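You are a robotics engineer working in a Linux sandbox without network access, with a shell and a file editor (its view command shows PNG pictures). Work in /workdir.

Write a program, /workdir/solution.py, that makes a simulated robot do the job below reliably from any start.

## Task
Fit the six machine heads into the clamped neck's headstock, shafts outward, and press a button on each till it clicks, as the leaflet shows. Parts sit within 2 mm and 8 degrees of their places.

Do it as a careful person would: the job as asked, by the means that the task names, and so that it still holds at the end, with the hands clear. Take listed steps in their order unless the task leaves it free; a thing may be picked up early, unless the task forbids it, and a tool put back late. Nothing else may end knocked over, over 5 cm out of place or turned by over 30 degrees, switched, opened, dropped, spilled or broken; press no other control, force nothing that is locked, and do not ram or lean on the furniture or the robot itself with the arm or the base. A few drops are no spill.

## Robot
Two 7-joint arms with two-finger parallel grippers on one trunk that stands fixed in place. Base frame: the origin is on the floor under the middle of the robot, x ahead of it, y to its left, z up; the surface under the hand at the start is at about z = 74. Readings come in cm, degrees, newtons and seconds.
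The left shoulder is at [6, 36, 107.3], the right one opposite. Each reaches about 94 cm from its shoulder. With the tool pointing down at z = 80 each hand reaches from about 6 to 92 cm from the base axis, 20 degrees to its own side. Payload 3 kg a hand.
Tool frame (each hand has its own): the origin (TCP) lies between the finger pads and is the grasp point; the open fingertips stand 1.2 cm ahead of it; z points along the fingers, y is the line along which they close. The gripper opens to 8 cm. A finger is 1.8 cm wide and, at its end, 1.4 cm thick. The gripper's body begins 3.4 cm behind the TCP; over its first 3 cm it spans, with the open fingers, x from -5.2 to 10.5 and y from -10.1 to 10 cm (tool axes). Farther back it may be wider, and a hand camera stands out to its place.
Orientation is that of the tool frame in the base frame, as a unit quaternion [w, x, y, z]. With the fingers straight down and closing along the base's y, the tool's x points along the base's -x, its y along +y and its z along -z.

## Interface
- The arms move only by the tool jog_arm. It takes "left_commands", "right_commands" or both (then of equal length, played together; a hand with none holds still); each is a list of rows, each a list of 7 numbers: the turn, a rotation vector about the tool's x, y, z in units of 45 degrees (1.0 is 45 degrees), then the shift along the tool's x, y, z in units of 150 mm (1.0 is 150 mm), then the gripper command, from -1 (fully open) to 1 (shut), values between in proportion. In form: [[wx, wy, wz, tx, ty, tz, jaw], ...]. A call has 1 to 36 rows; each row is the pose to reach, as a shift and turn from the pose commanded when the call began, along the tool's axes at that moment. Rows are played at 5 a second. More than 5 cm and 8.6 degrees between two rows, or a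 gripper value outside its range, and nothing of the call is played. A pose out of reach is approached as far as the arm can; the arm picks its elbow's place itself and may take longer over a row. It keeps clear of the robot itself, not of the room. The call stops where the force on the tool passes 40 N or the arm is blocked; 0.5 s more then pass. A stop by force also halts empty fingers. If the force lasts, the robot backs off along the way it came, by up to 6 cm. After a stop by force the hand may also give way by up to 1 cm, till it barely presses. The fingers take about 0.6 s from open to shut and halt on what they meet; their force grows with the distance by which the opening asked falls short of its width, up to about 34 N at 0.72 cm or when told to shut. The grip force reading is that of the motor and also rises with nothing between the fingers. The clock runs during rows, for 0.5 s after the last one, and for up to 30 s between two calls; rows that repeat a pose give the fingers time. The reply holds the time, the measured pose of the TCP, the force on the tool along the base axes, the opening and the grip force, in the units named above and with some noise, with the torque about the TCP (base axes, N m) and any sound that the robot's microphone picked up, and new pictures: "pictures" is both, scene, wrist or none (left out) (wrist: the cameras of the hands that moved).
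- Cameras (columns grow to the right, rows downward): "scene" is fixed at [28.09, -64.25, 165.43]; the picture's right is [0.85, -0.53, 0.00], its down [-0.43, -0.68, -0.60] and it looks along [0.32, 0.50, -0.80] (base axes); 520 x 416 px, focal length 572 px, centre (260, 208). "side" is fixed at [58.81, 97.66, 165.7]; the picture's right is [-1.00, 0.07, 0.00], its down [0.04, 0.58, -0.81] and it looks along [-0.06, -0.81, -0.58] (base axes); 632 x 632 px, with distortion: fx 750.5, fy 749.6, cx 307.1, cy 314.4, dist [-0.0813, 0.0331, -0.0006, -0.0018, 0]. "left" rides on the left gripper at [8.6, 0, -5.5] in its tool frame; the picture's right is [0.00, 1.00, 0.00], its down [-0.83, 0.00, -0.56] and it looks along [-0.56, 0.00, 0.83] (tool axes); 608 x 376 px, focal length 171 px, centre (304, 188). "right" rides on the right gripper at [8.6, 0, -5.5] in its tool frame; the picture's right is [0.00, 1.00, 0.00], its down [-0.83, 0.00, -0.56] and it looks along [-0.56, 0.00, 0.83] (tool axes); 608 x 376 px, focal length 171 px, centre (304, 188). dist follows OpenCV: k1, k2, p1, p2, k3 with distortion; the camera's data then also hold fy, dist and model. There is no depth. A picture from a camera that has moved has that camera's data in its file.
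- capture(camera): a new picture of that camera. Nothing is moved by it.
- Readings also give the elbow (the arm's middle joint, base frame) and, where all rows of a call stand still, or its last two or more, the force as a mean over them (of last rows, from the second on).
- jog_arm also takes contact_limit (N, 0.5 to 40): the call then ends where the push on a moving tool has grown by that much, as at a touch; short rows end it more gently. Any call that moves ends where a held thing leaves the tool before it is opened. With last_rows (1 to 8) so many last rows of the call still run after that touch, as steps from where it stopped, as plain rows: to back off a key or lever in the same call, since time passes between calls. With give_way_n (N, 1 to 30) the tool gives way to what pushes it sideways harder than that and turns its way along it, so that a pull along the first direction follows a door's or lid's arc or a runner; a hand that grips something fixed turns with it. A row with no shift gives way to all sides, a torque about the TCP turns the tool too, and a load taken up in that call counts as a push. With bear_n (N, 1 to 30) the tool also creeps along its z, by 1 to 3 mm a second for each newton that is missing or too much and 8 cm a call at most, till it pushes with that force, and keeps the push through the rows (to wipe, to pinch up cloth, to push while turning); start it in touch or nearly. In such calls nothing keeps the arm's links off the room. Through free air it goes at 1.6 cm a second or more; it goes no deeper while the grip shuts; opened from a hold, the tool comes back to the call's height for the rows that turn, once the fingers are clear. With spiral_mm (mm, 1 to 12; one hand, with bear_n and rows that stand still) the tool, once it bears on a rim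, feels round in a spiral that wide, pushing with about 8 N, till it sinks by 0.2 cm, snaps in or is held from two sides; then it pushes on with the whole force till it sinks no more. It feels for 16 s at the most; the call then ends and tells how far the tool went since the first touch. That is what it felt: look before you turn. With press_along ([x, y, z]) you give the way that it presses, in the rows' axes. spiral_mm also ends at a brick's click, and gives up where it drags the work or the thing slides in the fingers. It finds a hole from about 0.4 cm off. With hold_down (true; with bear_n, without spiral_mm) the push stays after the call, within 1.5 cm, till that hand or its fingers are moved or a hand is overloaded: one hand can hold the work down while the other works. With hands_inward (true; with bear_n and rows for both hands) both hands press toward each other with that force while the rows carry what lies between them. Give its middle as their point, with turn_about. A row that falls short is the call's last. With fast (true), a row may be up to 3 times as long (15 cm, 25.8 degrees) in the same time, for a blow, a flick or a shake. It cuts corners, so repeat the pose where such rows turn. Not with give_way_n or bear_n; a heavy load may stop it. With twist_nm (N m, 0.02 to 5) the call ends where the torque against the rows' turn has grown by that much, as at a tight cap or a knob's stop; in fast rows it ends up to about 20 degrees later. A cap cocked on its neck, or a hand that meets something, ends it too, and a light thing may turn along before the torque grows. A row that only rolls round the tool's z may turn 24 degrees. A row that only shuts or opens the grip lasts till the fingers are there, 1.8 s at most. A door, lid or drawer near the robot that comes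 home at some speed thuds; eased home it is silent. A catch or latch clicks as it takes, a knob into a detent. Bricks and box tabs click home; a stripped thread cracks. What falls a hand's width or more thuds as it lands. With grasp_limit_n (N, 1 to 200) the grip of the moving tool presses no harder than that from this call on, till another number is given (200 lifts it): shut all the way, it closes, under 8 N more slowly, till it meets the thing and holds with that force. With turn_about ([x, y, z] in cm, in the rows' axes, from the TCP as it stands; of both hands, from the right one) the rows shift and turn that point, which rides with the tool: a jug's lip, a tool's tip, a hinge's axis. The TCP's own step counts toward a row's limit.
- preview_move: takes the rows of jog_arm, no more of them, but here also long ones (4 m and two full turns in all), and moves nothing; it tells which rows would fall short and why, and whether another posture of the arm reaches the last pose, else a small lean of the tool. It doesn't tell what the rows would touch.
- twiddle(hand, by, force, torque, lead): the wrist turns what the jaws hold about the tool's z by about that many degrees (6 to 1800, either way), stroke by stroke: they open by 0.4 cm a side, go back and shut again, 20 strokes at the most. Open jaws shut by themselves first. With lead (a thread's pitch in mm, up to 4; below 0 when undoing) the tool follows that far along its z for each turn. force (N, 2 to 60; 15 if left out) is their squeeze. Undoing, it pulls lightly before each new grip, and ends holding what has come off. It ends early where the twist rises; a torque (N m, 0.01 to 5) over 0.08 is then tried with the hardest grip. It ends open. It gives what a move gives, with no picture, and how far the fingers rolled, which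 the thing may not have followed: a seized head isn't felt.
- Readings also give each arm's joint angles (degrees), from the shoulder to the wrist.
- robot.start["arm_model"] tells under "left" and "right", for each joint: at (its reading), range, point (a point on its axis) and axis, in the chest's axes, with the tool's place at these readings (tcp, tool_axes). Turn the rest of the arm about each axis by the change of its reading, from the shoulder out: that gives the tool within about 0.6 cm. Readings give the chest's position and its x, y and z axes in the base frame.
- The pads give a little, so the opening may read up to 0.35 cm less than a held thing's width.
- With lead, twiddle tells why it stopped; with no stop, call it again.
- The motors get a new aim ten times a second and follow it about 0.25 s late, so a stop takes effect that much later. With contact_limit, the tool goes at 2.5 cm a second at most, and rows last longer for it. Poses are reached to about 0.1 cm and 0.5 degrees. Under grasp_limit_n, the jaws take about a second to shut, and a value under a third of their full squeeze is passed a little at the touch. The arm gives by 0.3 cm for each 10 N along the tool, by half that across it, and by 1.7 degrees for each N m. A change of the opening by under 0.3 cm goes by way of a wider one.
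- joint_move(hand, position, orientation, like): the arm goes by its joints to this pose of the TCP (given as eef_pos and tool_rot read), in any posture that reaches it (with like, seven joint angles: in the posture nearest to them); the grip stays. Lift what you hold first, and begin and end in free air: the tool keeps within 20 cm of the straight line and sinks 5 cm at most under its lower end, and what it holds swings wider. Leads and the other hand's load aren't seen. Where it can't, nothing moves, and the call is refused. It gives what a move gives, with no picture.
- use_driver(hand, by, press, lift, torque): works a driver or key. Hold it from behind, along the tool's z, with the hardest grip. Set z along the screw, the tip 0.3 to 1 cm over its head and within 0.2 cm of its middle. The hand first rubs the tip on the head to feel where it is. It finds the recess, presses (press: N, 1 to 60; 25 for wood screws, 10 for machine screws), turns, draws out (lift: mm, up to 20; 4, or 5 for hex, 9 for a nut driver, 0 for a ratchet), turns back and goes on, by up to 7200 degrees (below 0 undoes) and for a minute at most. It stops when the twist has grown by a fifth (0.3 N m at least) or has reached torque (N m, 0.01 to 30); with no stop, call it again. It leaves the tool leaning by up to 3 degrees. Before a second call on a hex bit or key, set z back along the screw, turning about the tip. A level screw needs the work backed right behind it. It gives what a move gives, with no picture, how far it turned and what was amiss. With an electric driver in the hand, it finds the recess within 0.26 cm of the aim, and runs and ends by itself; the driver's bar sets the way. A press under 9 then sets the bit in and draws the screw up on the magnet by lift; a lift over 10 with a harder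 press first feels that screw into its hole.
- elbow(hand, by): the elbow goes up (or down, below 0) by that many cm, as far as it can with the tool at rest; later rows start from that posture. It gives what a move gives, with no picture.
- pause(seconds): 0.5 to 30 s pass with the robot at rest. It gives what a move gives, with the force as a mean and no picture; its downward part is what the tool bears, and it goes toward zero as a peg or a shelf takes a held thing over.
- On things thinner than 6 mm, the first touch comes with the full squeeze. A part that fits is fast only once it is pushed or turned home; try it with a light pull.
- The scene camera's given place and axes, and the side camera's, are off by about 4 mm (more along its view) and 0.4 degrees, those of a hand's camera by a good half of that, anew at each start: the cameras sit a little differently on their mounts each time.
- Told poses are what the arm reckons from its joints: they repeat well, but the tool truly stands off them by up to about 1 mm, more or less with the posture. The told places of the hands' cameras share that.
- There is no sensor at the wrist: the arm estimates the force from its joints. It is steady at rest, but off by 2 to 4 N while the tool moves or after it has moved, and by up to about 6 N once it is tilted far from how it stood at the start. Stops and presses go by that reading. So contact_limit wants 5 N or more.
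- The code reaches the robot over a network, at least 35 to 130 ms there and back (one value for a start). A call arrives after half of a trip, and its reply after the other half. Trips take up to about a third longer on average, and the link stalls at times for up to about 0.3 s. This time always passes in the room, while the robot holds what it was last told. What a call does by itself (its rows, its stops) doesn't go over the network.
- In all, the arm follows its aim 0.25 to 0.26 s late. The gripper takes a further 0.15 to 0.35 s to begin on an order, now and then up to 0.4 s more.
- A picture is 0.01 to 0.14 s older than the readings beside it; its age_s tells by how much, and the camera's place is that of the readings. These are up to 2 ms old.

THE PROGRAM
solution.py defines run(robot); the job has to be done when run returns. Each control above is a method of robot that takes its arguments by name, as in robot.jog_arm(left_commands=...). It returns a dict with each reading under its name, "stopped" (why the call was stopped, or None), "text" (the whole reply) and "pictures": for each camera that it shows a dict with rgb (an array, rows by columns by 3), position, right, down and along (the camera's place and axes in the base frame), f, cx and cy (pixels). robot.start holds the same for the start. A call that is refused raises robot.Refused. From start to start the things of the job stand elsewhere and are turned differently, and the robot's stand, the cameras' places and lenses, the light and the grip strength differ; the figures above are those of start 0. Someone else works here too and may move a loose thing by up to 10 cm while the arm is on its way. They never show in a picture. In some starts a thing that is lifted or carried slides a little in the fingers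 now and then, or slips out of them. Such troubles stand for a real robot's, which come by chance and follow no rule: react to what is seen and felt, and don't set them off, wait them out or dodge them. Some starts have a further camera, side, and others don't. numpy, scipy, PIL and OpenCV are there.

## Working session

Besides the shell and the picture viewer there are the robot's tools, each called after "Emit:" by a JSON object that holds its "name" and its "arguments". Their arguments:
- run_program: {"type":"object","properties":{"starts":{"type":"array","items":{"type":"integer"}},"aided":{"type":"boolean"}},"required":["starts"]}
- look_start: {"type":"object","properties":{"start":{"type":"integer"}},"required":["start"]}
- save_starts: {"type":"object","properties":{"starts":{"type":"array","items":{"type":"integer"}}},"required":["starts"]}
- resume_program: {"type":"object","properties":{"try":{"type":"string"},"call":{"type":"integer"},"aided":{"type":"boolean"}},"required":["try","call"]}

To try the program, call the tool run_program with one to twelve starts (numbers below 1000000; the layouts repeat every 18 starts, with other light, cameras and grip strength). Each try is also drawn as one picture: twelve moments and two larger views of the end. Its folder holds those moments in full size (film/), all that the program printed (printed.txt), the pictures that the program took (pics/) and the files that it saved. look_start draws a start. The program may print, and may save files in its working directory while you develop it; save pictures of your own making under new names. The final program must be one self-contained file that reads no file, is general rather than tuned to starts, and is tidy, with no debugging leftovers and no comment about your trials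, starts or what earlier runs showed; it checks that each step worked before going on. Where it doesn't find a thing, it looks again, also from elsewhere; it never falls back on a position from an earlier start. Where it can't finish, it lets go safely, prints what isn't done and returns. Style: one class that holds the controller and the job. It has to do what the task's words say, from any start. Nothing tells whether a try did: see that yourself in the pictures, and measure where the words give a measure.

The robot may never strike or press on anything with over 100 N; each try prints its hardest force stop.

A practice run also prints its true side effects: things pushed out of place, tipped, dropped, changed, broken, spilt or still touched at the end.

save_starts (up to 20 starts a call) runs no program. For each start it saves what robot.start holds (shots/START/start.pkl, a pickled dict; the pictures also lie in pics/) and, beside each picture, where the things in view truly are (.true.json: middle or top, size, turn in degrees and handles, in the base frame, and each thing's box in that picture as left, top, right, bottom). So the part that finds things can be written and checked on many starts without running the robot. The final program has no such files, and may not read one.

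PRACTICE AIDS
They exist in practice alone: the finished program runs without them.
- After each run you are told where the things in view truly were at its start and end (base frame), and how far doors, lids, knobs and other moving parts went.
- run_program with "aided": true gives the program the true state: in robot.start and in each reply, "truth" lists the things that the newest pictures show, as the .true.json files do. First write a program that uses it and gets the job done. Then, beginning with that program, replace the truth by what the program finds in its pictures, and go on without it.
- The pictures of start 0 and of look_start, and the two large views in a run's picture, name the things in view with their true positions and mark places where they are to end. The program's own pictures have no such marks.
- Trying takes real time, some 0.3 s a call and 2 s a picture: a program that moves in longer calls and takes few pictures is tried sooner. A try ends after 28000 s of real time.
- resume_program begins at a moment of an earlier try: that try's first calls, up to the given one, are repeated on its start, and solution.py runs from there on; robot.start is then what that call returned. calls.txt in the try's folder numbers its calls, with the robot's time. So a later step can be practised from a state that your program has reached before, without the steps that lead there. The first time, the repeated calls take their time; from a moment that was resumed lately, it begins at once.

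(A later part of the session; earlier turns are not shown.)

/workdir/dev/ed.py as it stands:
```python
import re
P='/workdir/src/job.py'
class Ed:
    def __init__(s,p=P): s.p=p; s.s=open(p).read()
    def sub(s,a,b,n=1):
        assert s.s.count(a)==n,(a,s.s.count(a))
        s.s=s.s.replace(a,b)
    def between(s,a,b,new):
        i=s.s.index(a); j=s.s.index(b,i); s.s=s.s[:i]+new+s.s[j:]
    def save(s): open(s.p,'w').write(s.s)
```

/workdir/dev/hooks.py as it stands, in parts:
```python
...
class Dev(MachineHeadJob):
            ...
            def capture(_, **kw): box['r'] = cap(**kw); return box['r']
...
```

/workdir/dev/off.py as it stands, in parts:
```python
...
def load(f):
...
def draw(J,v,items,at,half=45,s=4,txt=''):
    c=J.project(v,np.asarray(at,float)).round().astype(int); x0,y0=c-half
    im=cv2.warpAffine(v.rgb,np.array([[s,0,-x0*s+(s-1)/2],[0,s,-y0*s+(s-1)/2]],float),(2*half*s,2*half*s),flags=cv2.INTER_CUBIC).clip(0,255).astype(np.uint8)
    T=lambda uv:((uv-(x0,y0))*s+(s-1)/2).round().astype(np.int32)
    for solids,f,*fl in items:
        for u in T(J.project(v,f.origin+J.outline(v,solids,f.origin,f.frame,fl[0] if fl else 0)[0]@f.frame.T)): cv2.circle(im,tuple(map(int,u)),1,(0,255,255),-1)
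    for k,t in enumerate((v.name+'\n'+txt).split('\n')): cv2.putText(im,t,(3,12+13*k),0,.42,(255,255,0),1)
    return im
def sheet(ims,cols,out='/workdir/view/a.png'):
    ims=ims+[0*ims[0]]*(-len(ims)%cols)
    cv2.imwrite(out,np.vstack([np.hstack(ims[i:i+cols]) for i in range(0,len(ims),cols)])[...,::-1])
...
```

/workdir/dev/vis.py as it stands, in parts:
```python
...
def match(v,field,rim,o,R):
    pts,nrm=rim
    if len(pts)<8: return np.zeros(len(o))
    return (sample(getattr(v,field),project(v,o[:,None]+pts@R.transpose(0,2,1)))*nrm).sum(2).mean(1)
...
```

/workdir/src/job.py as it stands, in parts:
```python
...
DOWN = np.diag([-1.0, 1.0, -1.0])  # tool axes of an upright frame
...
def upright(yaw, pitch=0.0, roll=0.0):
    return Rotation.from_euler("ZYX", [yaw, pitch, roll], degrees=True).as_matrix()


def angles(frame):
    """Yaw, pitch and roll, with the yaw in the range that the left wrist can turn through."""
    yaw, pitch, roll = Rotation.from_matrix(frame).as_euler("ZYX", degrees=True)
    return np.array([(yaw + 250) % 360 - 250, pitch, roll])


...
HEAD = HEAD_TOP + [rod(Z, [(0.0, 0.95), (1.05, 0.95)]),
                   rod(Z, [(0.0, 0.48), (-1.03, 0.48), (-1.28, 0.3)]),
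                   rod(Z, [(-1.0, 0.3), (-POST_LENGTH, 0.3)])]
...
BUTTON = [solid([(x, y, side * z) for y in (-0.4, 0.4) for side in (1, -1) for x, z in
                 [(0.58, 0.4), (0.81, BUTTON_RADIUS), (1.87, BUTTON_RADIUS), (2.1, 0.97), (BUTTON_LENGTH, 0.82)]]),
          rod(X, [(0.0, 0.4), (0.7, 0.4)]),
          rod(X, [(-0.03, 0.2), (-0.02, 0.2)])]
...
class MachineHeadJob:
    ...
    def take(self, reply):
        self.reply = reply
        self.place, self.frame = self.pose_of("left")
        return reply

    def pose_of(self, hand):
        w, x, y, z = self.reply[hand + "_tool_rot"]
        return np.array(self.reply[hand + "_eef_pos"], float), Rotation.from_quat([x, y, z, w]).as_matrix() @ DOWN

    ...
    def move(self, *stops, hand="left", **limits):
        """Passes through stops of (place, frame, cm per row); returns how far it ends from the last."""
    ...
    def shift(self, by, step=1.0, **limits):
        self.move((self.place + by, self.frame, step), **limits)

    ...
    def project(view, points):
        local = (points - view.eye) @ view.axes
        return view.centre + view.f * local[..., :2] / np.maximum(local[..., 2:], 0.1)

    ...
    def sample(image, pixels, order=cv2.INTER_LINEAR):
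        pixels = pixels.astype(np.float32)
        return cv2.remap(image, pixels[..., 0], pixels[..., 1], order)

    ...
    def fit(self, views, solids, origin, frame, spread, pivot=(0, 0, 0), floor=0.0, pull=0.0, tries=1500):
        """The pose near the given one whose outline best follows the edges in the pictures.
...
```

```bash
cd /workdir && for s in 1 2 3 7 8 13; do echo "== $s"; grep -h '^DROP\|^STRAY\|^FETCH\|CRASH\|^job\|Setback' runs/017_start$s/printed.txt | awk '/^DROP/{printf "%s  ", $0; next}{print}' | cut -c1-170; done; cd dev; cat > sv2.py <<'EOF'
from off import *
import re,sys
def strays(pattern='017_*'):
    out=[]
    for d in sorted(glob.glob('/workdir/runs/'+pattern)):
        for l in open(d+'/printed.txt'):
            m=re.match(r'STRAY (\w+) \[(.*?)\] (\S+) (\S+) \[(.*?)\] view (\d+)',l)
            if not m: continue
            fs=[glob.glob(f'{d}/v{int(m[6])+k:03d}_stray_view.pkl') for k in (0,1)]
            if all(fs): out.append(SimpleNamespace(kind=m[1],rel=np.array(m[2].split(),float),yaw=float(m[3]),tilt=float(m[4]),span=np.array(m[5].split(),float),files=[f[0] for f in fs]))
    return out
if __name__=='__main__':
    ims=[]
    for s in strays():
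        if s.kind!=sys.argv[1]: continue
        for f in s.files:
            J,v=load(f); ims.append(draw(J,v,[],J.centre+J.neck@s.rel,half=45,s=2,txt=f'{s.tilt:.0f} {s.span}'))
    sheet(ims,8)
EOF
python3 sv2.py head
```

```text
== 1
DROP at [-14.1  16.1   8. ] row 6 of 16  STRAY head [-17.1  22.6  -2.8] -112.0 109 [-5.6  0.1] view 13
DROP at [-5.8 10.   8. ] row 10 of 16  STRAY head [-0.2 10.1 -4.3] 94.0 90 [-6.3 -2.3] view 22
DROP at [-10.3  11.6   8. ] row 10 of 25  STRAY head [-3.6  4.5 -3.1] 175.0 95 [-5.4 -0.7] view 31
DROP at [-2.   5.2  8. ] row 14 of 25  STRAY button [-2.2  7.3  1. ] -116.0 90 [-0.1  2.1] view 42
DROP at [-1.9  0.   8.1] row 19 of 25  STRAY button [-2.3  4.3  2.3] -166.0 90 [1.2 3.4] view 48
DROP at [-2.1 15.8  8. ] row 6 of 25  STRAY button [-6.  12.8 -5.9] 12.0 90 [-6.3 -5.5] view 54
CRASH Traceback (most recent call last):
    raise Setback(f"the arm was stopped: {self.reply['stopped']}")
<run_path>.Setback: the arm was stopped: stopped in row 2 (left hand): the force on the tool passed its limit at 43 N (the readings are from after the stop); the commande
== 2
DROP at [-12.   26.4   8. ] row 4 of 16  STRAY head [-11.2  26.   -3.6] -112.0 90 [-5.6 -1.7] view 13
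DROP at [-4.7  8.1  8.1] row 16 of 28  STRAY head [-7.4  7.1 -4.2] -51.0 90 [-6.2 -2.2] view 28
DROP at [ 1.1 -3.8  7.9] row 21 of 26  STRAY button [ -9.4 -24.2  -5.8] -5.0 90 [-6.2 -5.4] view 39
DROP at [-1.9  3.9  7.9] row 18 of 26  STRAY button [-2.2  6.6  1.1] -69.0 90 [-0.   2.2] view 43
DROP at [4.4 4.  8.1] row 21 of 25  STRAY button [-2.1  4.   2.4] -180.0 90 [1.3 3.6] view 49
DROP at [-2.1 30.4  7.9] row 8 of 24  STRAY button [ 2.2 31.  -5.1] -74.0 90 [-6.2 -4. ] view 55
DROP at [11.2 25.1  8. ] row 4 of 24  STRAY button [ 5.3 25.9 -4. ] 180.0 90 [-4.4 -3.6] view 61
DROP at [-3.8 14.6  8. ] row 12 of 24  STRAY button [ 1.6 16.5 -5.8] 109.0 90 [-6.2 -5.4] view 67
== 3
DROP at [-14.4  11.5   8. ] row 8 of 17  STRAY head [-5.4 -3.3 -4.9] -163.0 65 [-6.8 -3. ] view 15
DROP at [0.1 3.9 8.1] row 12 of 15  STRAY head [-5.5 -4.5 -5. ] -158.0 67 [-6.8 -3.1] view 24
DROP at [-12.9   8.8   8. ] row 15 of 25  STRAY head [-11.    6.6  -5.6] -46.0 103 [-7.1 -4.1] view 33
DROP at [-2.   4.5  7.9] row 16 of 26  STRAY button [-7.3 14.7 -5.9] 178.0 90 [-6.3 -5.5] view 44
DROP at [-2.3 11.1  8. ] row 12 of 25  STRAY button [-9.8  0.1 -5.2] -111.0 180 [-6.3 -4.1] view 50
DROP at [-4.  17.2  8.1] row 4 of 26  STRAY button [-8.4 19.8 -5.9] 24.0 90 [-6.3 -5.5] view 56
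DROP at [-6.5  1.5  8. ] row 15 of 21  STRAY button [-10.2   1.3  -5.2] 45.0 145 [-6.3 -4. ] view 62
DROP at [-3.  17.1  8.1] row 8 of 21  STRAY button [-10.1  25.1  -5.9] 28.0 90 [-6.3 -5.5] view 68
DROP at [-2.  15.7  8. ] row 5 of 19  STRAY button [ 2.8 11.9 -5.9] 150.0 90 [-6.3 -5.5] view 74
== 7
DROP at [-7.8 10.4  8. ] row 9 of 17  STRAY head [-4.5 10.3 -4.3] 67.0 90 [-6.3 -2.3] view 13
DROP at [-5.1  9.4  8.1] row 18 of 25  STRAY head [-9.6 -1.2 -5.6] 25.0 103 [-7.1 -4.1] view 28
DROP at [-2. -4.  8.] row 16 of 22  STRAY button [-2.3  0.2  1. ] 32.0 90 [-0.1  2.1] view 39
DROP at [ 7.6 -0.   7.9] row 20 of 23  STRAY button [-2.4 -0.6  0.3] 74.0 90 [-0.1  0.7] view 45
DROP at [-2.1 11.   8. ] row 14 of 24  STRAY button [ 1.8 -3.3  0.3] -139.0 90 [-0.1  0.7] view 51
DROP at [-2.5  9.   8. ] row 8 of 26  STRAY button [-3.2 28.1 -5.2] 87.0 180 [-6.3 -4.1] view 57
DROP at [-6.1  4.6  7.9] row 18 of 26  STRAY button [-2.2 14.  -5.2] -41.0 90 [-6.3 -4.1] view 63
DROP at [-7.6  4.   8. ] row 24 of 27  STRAY button [-11.4   6.9  -5.9] 120.0 90 [-6.3 -5.5] view 69
== 8
DROP at [-18.2  19.4   8. ] row 5 of 17  STRAY head [-19.4  22.5  -3.7] -84.0 90 [-5.7 -1.8] view 13
DROP at [-5.3  5.   8. ] row 22 of 25  STRAY head [-4.5  2.3 -4.8] -118.0 108 [-7.3 -2.4] view 28
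DROP at [-2.1 11.   7.9] row 12 of 28  STRAY button [-2.2 12.8 -5.2] -78.0 90 [-6.3 -4.1] view 39
DROP at [ 4.5 24.5  8. ] row 4 of 28  STRAY button [ 4.3 31.6 -5.9] -52.0 90 [-6.3 -5.5] view 45
DROP at [-2.   8.7  8. ] row 20 of 29  STRAY button [-3.5 10.1 -5.9] -132.0 90 [-6.3 -5.5] view 49
DROP at [-7.5 -4.1  4.3] row 20 of 20  STRAY button [-17.2  -4.1  -5.9] -54.0 90 [-6.3 -5.5] view 55
DROP at [-3.2 17.1  8. ] row 9 of 20  STRAY button [-2.2 22.  -5.2] -118.0 90 [-6.3 -4.1] view 61
DROP at [11.5 26.7  8. ] row 4 of 21  STRAY button [-2.6 34.7 -5.9] -28.0 90 [-6.3 -5.5] view 67
== 13
DROP at [ 2.5 -3.9  5.6] row 17 of 17  STRAY head [ 3.4 -4.2  0.4] -91.0 103 [-2.3  3. ] view 13
DROP at [-10.5  31.3   8. ] row 4 of 16  STRAY head [-9.5 31.7 -3.6] -68.0 90 [-5.6 -1.7] view 22
DROP at [-3.7  5.8  8.1] row 25 of 25  STRAY head [-5.9 10.8 -4.3] -128.0 27 [-7.4 -1.2] view 29
DROP at [-2.1 17.8  8.1] row 9 of 22  STRAY button [-1.9 22.5 -1.9] -146.0 90 [-3.  -0.8] view 40
DROP at [7.6 0.1 6.1] row 20 of 22  STRAY button [10.1 -5.2 -5.8] -102.0 90 [-6.2 -5.4] view 46
CRASH Traceback (most recent call last):
    raise Setback("a pose is out of reach")
<run_path>.Setback: a pose is out of reach
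```

View /workdir/view/a.png

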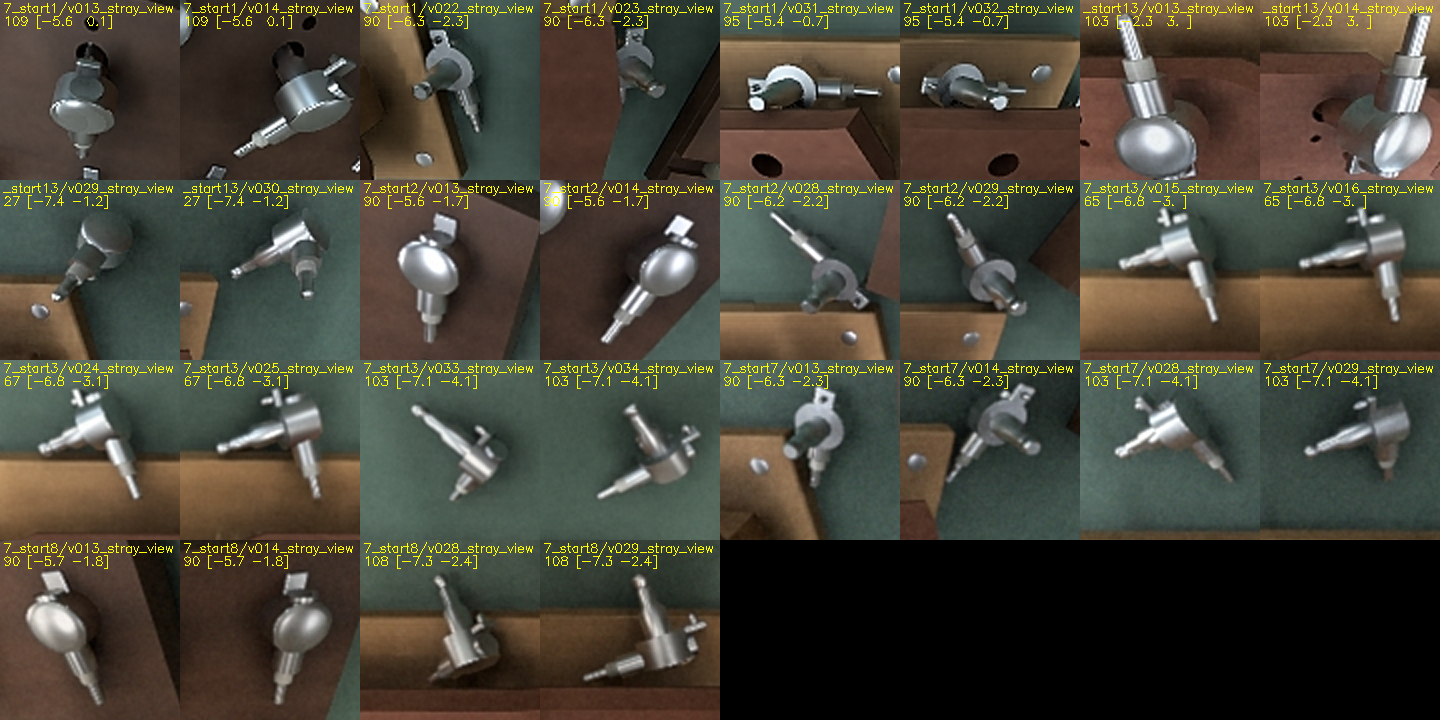

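```bash
cd /workdir/dev
python3 sv2.py button; cp ../view/a.png ../view/b.png; cat > rect.py <<'EOF'
from off import *
f=sorted(glob.glob('/workdir/runs/017_start7/v*_sightings.pkl'))
rows=[]
vs=[load(x) for x in f]
vs=[(J,v) for J,v in vs if norm((v.eye-J.centre)[:2]-(-8,-3))<9][:1]+[(J,v) for J,v in vs if norm((v.eye-J.centre)[:2]-(-8,8))<6][:1]
for J,v in vs:
    print((v.eye-J.centre))
    for z in (0,-5):
        s=24; xs=np.arange(-7,7,1/s); ys=np.arange(-38,12,1/s)
        g=np.stack(np.broadcast_arrays(xs[:,None],ys[None],z),-1)@J.neck.T+J.centre
        im=J.sample(v.rgb,J.project(v,g),cv2.INTER_CUBIC).clip(0,255).astype(np.uint8)
        for y in range(-35,12,5):
            cv2.line(im,(int((y+38)*s),0),(int((y+38)*s),14*s),(0,255,255),1); cv2.putText(im,str(y),(int((y+38)*s)+2,12),0,.45,(255,255,0),1)
        for x in (-5,0,5): cv2.line(im,(0,(x+7)*s),(50*s,(x+7)*s),(0,255,255),1)
        cv2.putText(im,f'z={z}',(5,30),0,.6,(255,255,0),1)
        rows.append(im)
cv2.imwrite('/workdir/view/a.png',np.vstack(rows)[...,::-1])
EOF
python3 rect.py; grep -v '^$' ../runs/017_start13/printed.txt | grep -B8 CRASH | cut -c1-200
```

```text
[-10.57   2.97  26.45]
[-10.57   2.97  26.45]
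  LOOK v045_sightings call 157
SIGHT [[50.3, 24.2, 78.0], [53.7, 4.1, 75.7], [58.5, 15.5, 78.3], [66.9, 10.5, 76.6], [68.8, 21.9, 76.8], [70.0, 16.5, 77.2], [71.8, 12.0, 76.7], [79.5, -39.0, 77.6]]
STRAY button [10.1 -5.2 -5.8] -102.0 90 [-6.2 -5.4] view 46
  j158 t279 travel<run n25 [ 58.75 -18.4   89.9 ] [-158.4    0.2   -0.3] F [ 0.3  0.5 -0.2] op 2.23  
  j159 t281 travel<run n9 [ 64.94 -19.22  88.22] [-179.3    0.1    0.3] F [-0.9 -0.1  0. ] op 2.23  ['left hand out of reach, approached as far as the arm can: row 6 (row 6: the arm is stretched; shor
      miss [-2.91  0.    4.49]
  j160 t282 travel<run n4 [ 65.09 -19.1   87.98] [-179.2    0.1    0.3] F [-0.7 -0.5 -0.8] op 2.23  ['left hand out of reach, approached as far as the arm can: row 1 (row 1: the arm is stretched; shor
      miss [-2.76  0.12  4.25]
CRASH Traceback (most recent call last):
```

View /workdir/view/b.png

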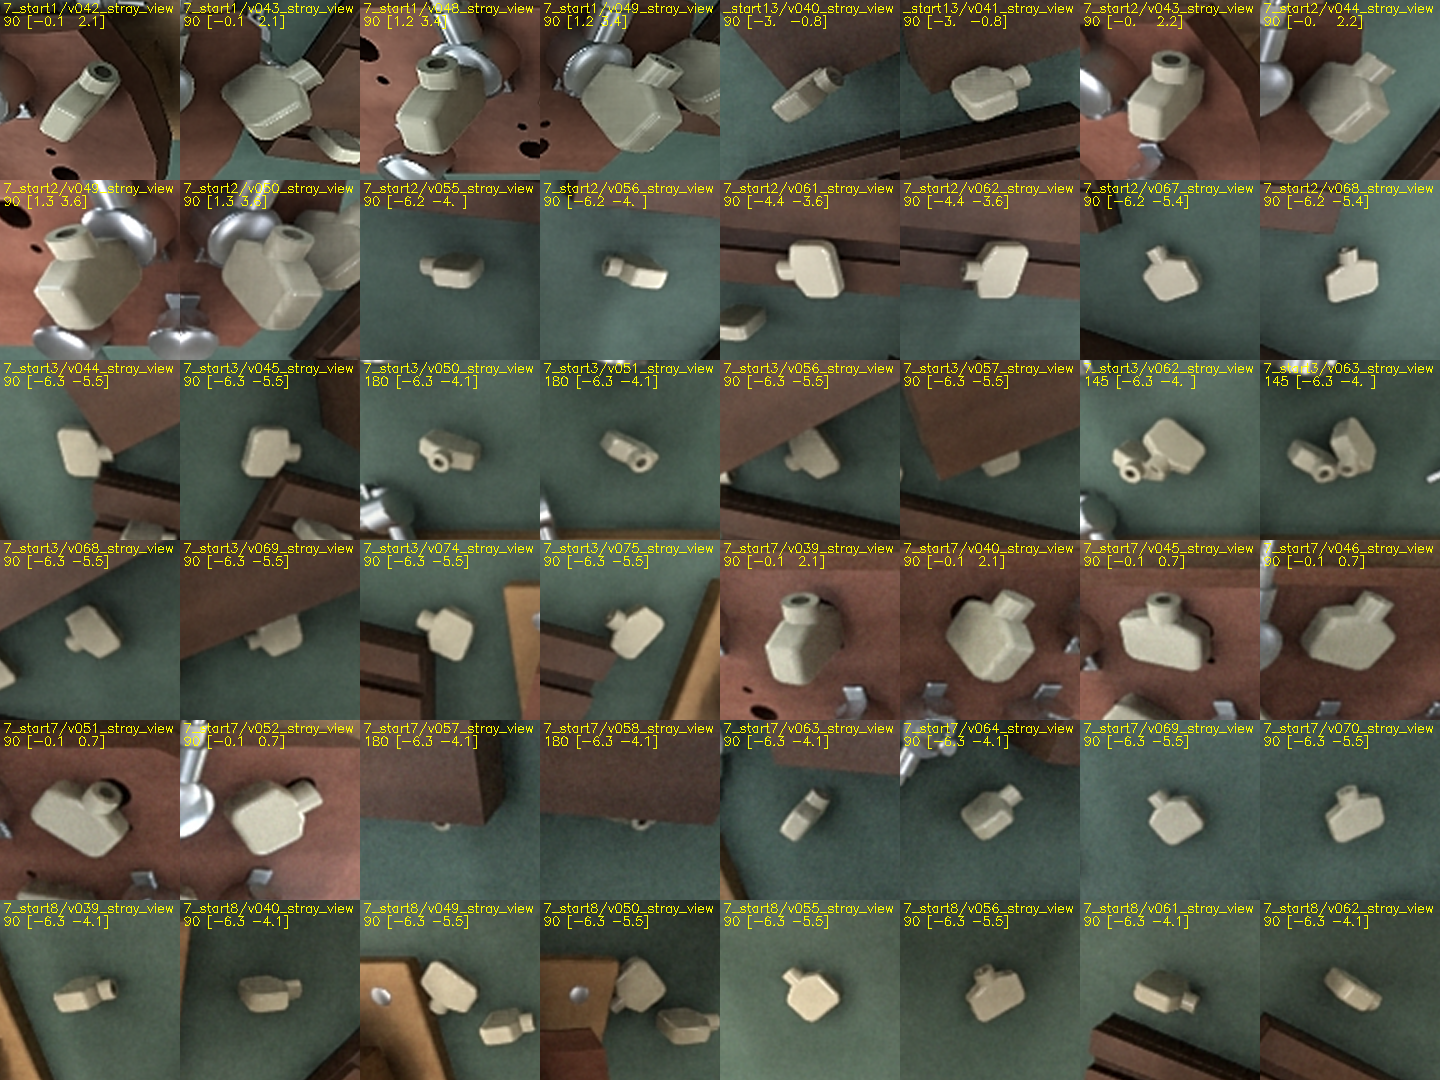

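View /workdir/view/a.png

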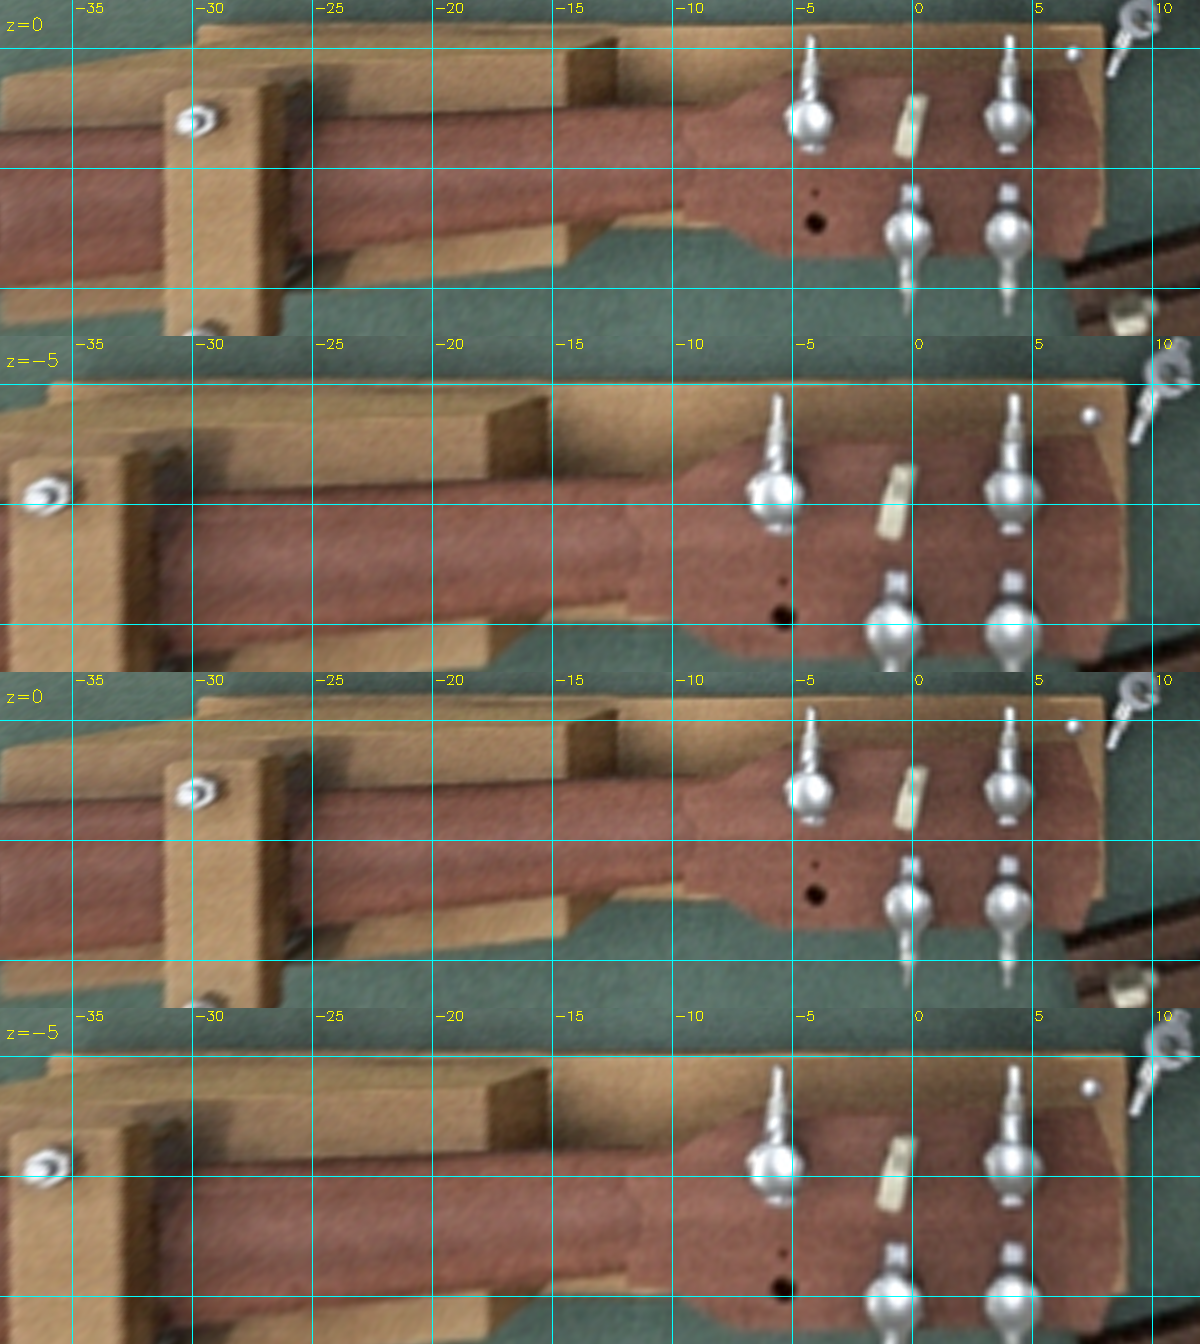

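```bash
cd /workdir/dev && cat > e2.py <<'EOF'
from ed import Ed
e=Ed()
e.sub('''pull=0.0, tries=1500):''','''pull=0.0, tries=1500, stages=6):''')
e.sub('''enumerate([1, 0.35, 0.18, 0.09, 0.045, 0.02]):''','''enumerate([1, 0.35, 0.18, 0.09, 0.045, 0.02][:stages]):''')
e.save()
EOF
python3 e2.py; cat > gf.py <<'EOF'
from sv2 import *
import time
def turns(n):
    u,v,w=qmc.Halton(3,scramble=False).random(n).T
    return Rotation.from_euler('ZYX',np.stack([2*np.pi*u,np.arcsin(2*v-1),2*np.pi*w],1)).as_matrix()
def anyhow(J,views,solids,spot,pivot,n,keep):
    pivot=np.array(pivot,float)
    c=[J.fit(views,solids,spot-f@pivot,f,(.8,.8,.8,0,0,0),pivot,tries=600,stages=1) for f in turns(n)]
    for k,spread in keep:
        c.sort(key=lambda f:-f.merit)
        c=[J.fit(views,solids,f.origin,f.frame,spread,pivot,tries=600) for f in c[:k]]
    c.sort(key=lambda f:-f.merit)
    return c
if __name__=='__main__':
    kind=sys.argv[1]; rng=np.random.default_rng(0); ims=[]
    for s in strays():
        if s.kind!=kind: continue
        J,v1=load(s.files[0]); _,v2=load(s.files[1]); c=J.centre+J.neck@s.rel
        solids,pivot,mid=(HEAD,(.5,0,-.1),(.89,0,-.63)) if kind=='head' else (BUTTON,(1.2,0,0),(1.1,0,0))
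        t=time.time()
        r=anyhow(J,[v1,v2],solids,c+rng.normal(0,.25,3),mid,int(sys.argv[2]),((30,(.3,.3,.3,20,20,20)),(10,(.15,.15,.15,12,12,12)),(4,(.08,.08,.08,5,5,5))))
        f=r[0]; err=f.origin+f.frame@mid-c
        print(v1.name[:13],f'{time.time()-t:.0f}s score {f.score:.2f}',[round(x.merit,2).item() for x in r],'err',err,'tilt',round(np.degrees(np.arccos(f.frame[2,0]))),s.tilt,angles(f.frame).round(),flush=True)
        ims+=[draw(J,v,[(solids,f)],c,half=40,s=3,txt=f'{f.score:.2f}') for v in (v1,v2)]
    sheet(ims,6,f'/workdir/view/{kind}.png')
EOF
(OMP_NUM_THREADS=1 timeout 560 python3 gf.py head 600 > /tmp/h.txt &  OMP_NUM_THREADS=1 timeout 560 python3 gf.py button 300 > /tmp/b.txt; wait); cat /tmp/h.txt /tmp/b.txt
```

```text
7_start1/v013 30s score 0.47 [0.67, 0.63, 0.39, 0.39] err [-0.05  0.    0.28] tilt 110 109.0 [-29.  20. -21.]
7_start1/v022 23s score 0.25 [0.43, 0.42, 0.39, 0.38] err [ 0.1  -0.29 -0.87] tilt 69 90.0 [ 15. -21. 157.]
7_start1/v031 26s score 0.50 [0.78, 0.77, 0.58, 0.52] err [ 0.07 -0.05  0.07] tilt 95 95.0 [ 84.   5. 167.]
_start13/v013 34s score 0.37 [0.51, 0.48, 0.47, 0.46] err [-0.04 -0.42 -0.03] tilt 102 103.0 [ 1. 12. -4.]
_start13/v029 23s score 0.28 [0.38, 0.33, 0.33, 0.32] err [-0.52 -0.43 -0.11] tilt 45 27.0 [-96. -45.  49.]
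7_start2/v013 24s score 0.51 [0.81, 0.81, 0.8, 0.79] err [ 0.04 -0.01  0.06] tilt 90 90.0 [-22.   0.   1.]
7_start2/v028 28s score 0.49 [0.66, 0.57, 0.51, 0.51] err [ 0.05 -0.02 -0.12] tilt 92 90.0 [-141.    2. -180.]
7_start3/v015 28s score 0.50 [0.72, 0.72, 0.7, 0.58] err [-0.02  0.01  0.17] tilt 64 65.0 [ 17. -26. -93.]
7_start3/v024 25s score 0.45 [0.68, 0.67, 0.57, 0.54] err [ 0.04 -0.02  0.15] tilt 66 67.0 [ 22. -24. -93.]
7_start3/v033 25s score 0.43 [0.57, 0.51, 0.49, 0.48] err [0.01 0.02 0.14] tilt 101 103.0 [-46.  11. -93.]
7_start7/v013 29s score 0.37 [0.58, 0.51, 0.47, 0.43] err [-0.07  0.05 -0.07] tilt 71 90.0 [-21. -19. 164.]
7_start7/v028 21s score 0.36 [0.5, 0.49, 0.47, 0.45] err [-0.45 -0.1  -0.44] tilt 151 103.0 [ 19.  61. -96.]
7_start8/v013 21s score 0.49 [0.7, 0.68, 0.68, 0.59] err [-0.02  0.07  0.18] tilt 90 90.0 [7. 0. 1.]
7_start8/v028 21s score 0.48 [0.69, 0.69, 0.54, 0.52] err [-0.03  0.03  0.15] tilt 105 108.0 [-59.  15. -67.]
7_start1/v042 6s score 0.65 [1.01, 1.0, 0.98, 0.98] err [0.01 0.02 0.19] tilt 89 90.0 [-43.  -1.  -1.]
7_start1/v048 7s score 0.55 [0.82, 0.82, 0.79, 0.64] err [0.08 0.02 0.16] tilt 92 90.0 [ -12.    2. -176.]
_start13/v040 5s score 0.68 [1.13, 0.94, 0.93, 0.85] err [-0.09  0.04 -0.02] tilt 93 90.0 [ -58.    3. -178.]
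7_start2/v043 6s score 0.72 [1.0, 1.0, 1.0, 0.83] err [ 0.03 -0.07 -0.03] tilt 90 90.0 [-27.   0.  -3.]
7_start2/v049 8s score 0.63 [0.87, 0.87, 0.86, 0.78] err [-0.    0.02  0.02] tilt 91 90.0 [   2.    1. -176.]
7_start2/v055 5s score 0.57 [0.81, 0.79, 0.78, 0.74] err [-0.05  0.07  0.01] tilt 97 90.0 [-107.    7.  168.]
7_start2/v061 4s score 0.76 [1.32, 1.32, 1.32, 1.3] err [0.01 0.03 0.  ] tilt 96 90.0 [-90.   6.  90.]
7_start2/v067 5s score 0.68 [1.06, 1.02, 0.97, 0.97] err [-0.03  0.07  0.25] tilt 83 90.0 [-162.   -7.  -66.]
7_start3/v044 5s score 0.68 [1.12, 1.12, 1.09, 1.06] err [-0.02 -0.1   0.33] tilt 95 90.0 [ -88.    5. -112.]
7_start3/v050 4s score 0.74 [1.03, 1.02, 1.02, 1.02] err [-0.   -0.03  0.11] tilt 179 180.0 [-68.  89.  44.]
7_start3/v056 4s score 0.39 [0.58, 0.57, 0.55, 0.54] err [ 0.21  0.18 -0.06] tilt 53 90.0 [-159.  -37. -164.]
7_start3/v062 4s score 0.71 [1.08, 1.08, 1.08, 1.08] err [-0.03  0.01  0.16] tilt 147 145.0 [-226.   57.  -89.]
7_start3/v068 4s score 0.57 [0.82, 0.8, 0.78, 0.77] err [ 0.14 -0.01  0.22] tilt 79 90.0 [-242.  -11.  -65.]
7_start3/v074 5s score 0.66 [1.07, 1.06, 1.05, 1.04] err [0.09 0.12 0.36] tilt 88 90.0 [-122.   -2.  -66.]
7_start7/v039 7s score 0.66 [0.97, 0.97, 0.97, 0.97] err [0.01 0.01 0.06] tilt 93 90.0 [-10.   3.   2.]
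7_start7/v045 5s score 0.79 [1.17, 1.17, 1.17, 1.17] err [-0.07  0.    0.08] tilt 92 90.0 [-14.   2.  87.]
7_start7/v051 8s score 0.68 [1.09, 1.09, 1.09, 1.09] err [-0.   -0.    0.12] tilt 91 90.0 [-228.    1.   87.]
7_start7/v057 4s score 0.24 [0.3, 0.26, 0.26, 0.25] err [-0.18  0.69 -0.58] tilt 41 180.0 [-205.  -49.   29.]
7_start7/v063 5s score 0.73 [1.08, 1.08, 1.07, 1.07] err [-0.08 -0.01  0.11] tilt 91 90.0 [ -43.    1. -180.]
7_start7/v069 5s score 0.75 [1.13, 1.12, 1.12, 1.08] err [0.05 0.04 0.26] tilt 86 90.0 [ 29.  -4. 113.]
7_start8/v039 4s score 0.68 [0.94, 0.76, 0.72, 0.7] err [-0.01 -0.03  0.2 ] tilt 92 90.0 [ -81.    2. -177.]
7_start8/v049 4s score 0.62 [1.01, 1.0, 0.99, 0.99] err [-0.04 -0.07  0.19] tilt 89 90.0 [-223.   -1.  101.]
7_start8/v055 4s score 0.72 [1.11, 1.1, 1.08, 1.05] err [-0.05 -0.04  0.17] tilt 93 90.0 [ 37.   3. -86.]
7_start8/v061 5s score 0.67 [0.97, 0.97, 0.97, 0.95] err [0.03 0.06 0.13] tilt 91 90.0 [-119.    1. -177.]
```

View /workdir/view/head.png

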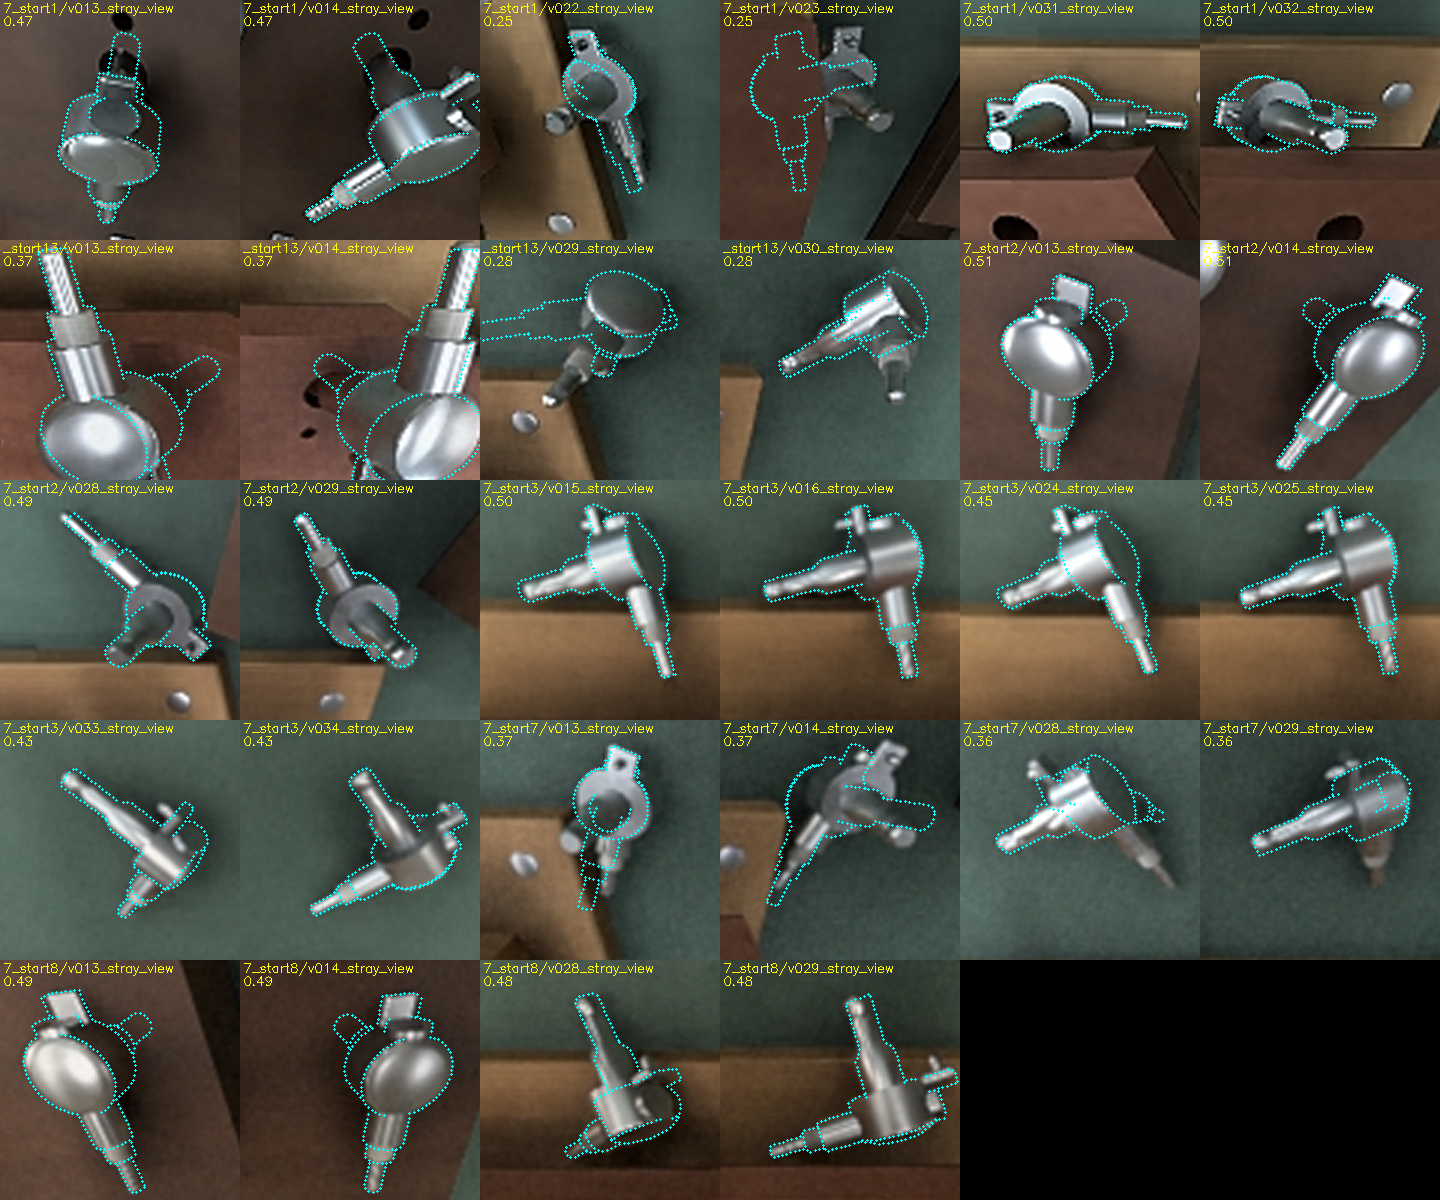

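```bash
cd /workdir/dev && cat > exp3.py <<'EOF'


def run(robot):
    job = Dev(robot)
    job.centre, job.neck = np.array([65., -5, 80.2]), np.eye(3)
    def jm(hand, place, frame, **k):
        x, y, z, w = Rotation.from_matrix(frame @ DOWN).as_quat()
        try:
            job.take(robot.joint_move(hand=hand, position=[*map(float, place)], orientation=[float(v) for v in (w, x, y, z)], **k))
            print('JM', hand, job.reply['t'], job.pose_of(hand)[0] - place, job.reply[hand + '_joint angles'], job.reply[hand + '_elbow'], job.reply['stopped'])
            return True
        except robot.Refused as e:
            print('JM refused', hand, e)
    P = np.array([48., -2, 110])
    job.move((np.array([40.0, -30.0, 112.0]), upright(0), 4.0), hand="right")
    home = job.reply['right_joint angles']; print(home)
    for gamma, lyaw, roll in ((76, 0, 0), (86, 0, 0), (86, -180, 0), (86, 0, -15), (100, 0, 0), (135, 0, 0), (180, 0, 0)):
        job.move((P + (0, 25, 10), upright(lyaw), 4.0))
        R = upright(90, -gamma)
        if not jm('right', P - 1.4 * Z + 0.6 * R[:, 2], R, like=home): continue
        L = upright(lyaw, 0, roll)
        job.opening = 3.4
        try:
            job.move((P + 9 * Z, L, 4.0))
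            print('GAMMA', gamma, lyaw, roll)
            e = job.move((P + 0.7 * Z + 0.75 * L[:, 2], L, 0.5), contact_limit=8)
            print('RESULT', gamma, lyaw, roll, round(e, 2), job.reply['text'][-500:] if e > .3 else '')
            robot.capture(camera='scene'); robot.capture(camera='left')
            job.shift(8 * Z)
        except Setback as e: print('SETBACK', e)
    job.move((P + (0, 25, 10), upright(0), 4.0))
    jm('right', np.array([40.0, -30.0, 112.0]), upright(0), like=home)
    print('\n' * 3000)
EOF
cd /workdir; cat src/job.py dev/hooks.py dev/exp3.py > solution.py; python3 -c "import solution"; rm -rf __pycache__
```

```text
(no output)
```

Emit:
{"name": "run_program", "arguments": {"starts": [0], "aided": true}}

```text
start 0: the program ran to its end; ended at 85 s after 44 calls; force stops 0; side effects: none; picture: runs/018_start0/film.png
truly, at the start (base frame, cm): machine head middle [49.3, 24.9, 76.6], turned -106.0 degrees; machine head middle [47.9, 19.9, 76.6], turned -106.0 degrees; machine head middle [46.5, 14.9, 76.6], turned -106.0 degrees; machine head middle [55.8, 23.1, 76.6], turned -106.0 degrees; machine head middle [54.4, 18.1, 76.6], turned -106.0 degrees; machine head middle [53.0, 13.1, 76.6], turned -106.0 degrees; tuning button middle [78.5, 18.0, 76.3], turned -88.0 degrees; tuning button middle [78.7, 12.8, 76.3], turned -88.0 degrees; tuning button middle [78.9, 7.6, 76.3], turned -88.0 degrees; tuning button middle [83.7, 18.2, 76.3], turned -88.0 degrees; tuning button middle [83.9, 13.0, 76.3], turned -88.0 degrees; tuning button middle [84.1, 7.8, 76.3], turned -88.0 degrees; leaflet middle [80.5, -23.8, 87.3], turned -91.0 degrees; drilled walnut block middle [51.2, 19.0, 75.6], turned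 -106.0 degrees
truly, at the end (base frame, cm): machine head middle [49.3, 24.9, 76.6], turned -106.0 degrees; machine head middle [47.9, 19.9, 76.6], turned -106.0 degrees; machine head middle [46.5, 14.9, 76.6], turned -106.0 degrees; machine head middle [55.8, 23.1, 76.6], turned -106.0 degrees; machine head middle [54.4, 18.1, 76.6], turned -106.0 degrees; machine head middle [53.0, 13.1, 76.6], turned -106.0 degrees; tuning button middle [78.5, 18.0, 76.3], turned -88.0 degrees; tuning button middle [78.7, 12.8, 76.3], turned -88.0 degrees; tuning button middle [78.9, 7.6, 76.3], turned -88.0 degrees; tuning button middle [83.7, 18.2, 76.3], turned -88.0 degrees; tuning button middle [83.9, 13.0, 76.3], turned -88.0 degrees; tuning button middle [84.1, 7.8, 76.3], turned -88.0 degrees; drilled walnut block middle [51.2, 19.0, 75.6], turned -106.0 degrees
```

```bash
cd /workdir && grep -v '^$' runs/018_start0/printed.txt | grep -v "miss\|^left_\|^right_\|^chest" | grep -v '^  j.*op [0-9.]* *$' | cut -c1-420; ls runs/018_start0/pics
```

```text
[9.4, -38.7, 0.6, 147.3, 0.5, 71.4, 9.7]
JM right 7.2 [-0.05  0.08 -0.04] [115.1, -72.8, -84.8, 147.5, -3.5, 8.1, -74.7] [26.2, -59.68, 117.4] None
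GAMMA 76 0 0
  j4 t13 run<<module> n17 [ 48.09  -1.93 113.01] [-0.2  0.1 -0.3] F [0.6 1.1 1.3] op 3.42 stopped in row 15 (left hand): the force on the tool changed by as much as was asked (hand on the other arm); the commanded pose now lies on the row's line, as far along as the tool got ["stopped in row 15 (left hand): the force on the tool changed by as much as was asked (hand on the other arm); the commanded pose now lies on t
RESULT 76 0 0 1.56 
left joints allow a turn about the tool's z of: [250.0, -70.0]
stopped in row 15 (left hand): the force on the tool changed by as much as was asked (hand on the other arm); the commanded pose now lies on the row's line, as far along as the tool got
JM right 19.2 [0.04 0.03 0.01] [115.8, -78.8, -83.4, 147.1, 24.0, 7.5, -103.0] [26.79, -60.17, 114.3] None
GAMMA 86 0 0
RESULT 86 0 0 0.06 
JM right 35.2 [ 0.07  0.01 -0.  ] [115.8, -78.8, -83.4, 147.1, 23.9, 7.5, -102.8] [26.82, -60.2, 114.41] None
GAMMA 86 -180 0
RESULT 86 -180 0 0.04 
JM right 51.1 [ 0.06 -0.   -0.  ] [115.7, -78.8, -83.4, 147.1, 23.9, 7.5, -102.8] [26.79, -60.21, 114.41] None
GAMMA 86 0 -15
RESULT 86 0 -15 0.07 
JM right 68.5 [0.07 0.02 0.02] [-76.8, -45.1, 91.2, 145.5, 139.9, 121.8, -126.5] [8.9, -12.19, 129.49] None
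GAMMA 100 0 0
RESULT 100 0 0 0.05 
JM refused right it found no way there; nothing moved
JM refused right it found no way there; nothing moved
JM right 85.4 [0.01 0.02 0.  ] [8.9, -38.5, 0.9, 147.2, 0.7, 71.5, 9.5] [-7.11, -37.89, 137.21] None
000_left.json
000_left.png
000_right.json
000_right.png
000_scene.json
000_scene.png
000_side.json
000_side.png
008_scene.json
008_scene.png
009_left.json
009_left.png
017_scene.json
017_scene.png
018_left.json
018_left.png
027_scene.json
027_scene.png
028_left.json
028_left.png
037_scene.json
037_scene.png
038_left.json
038_left.png
046_scene.json
046_scene.png
047_left.json
047_left.png
```

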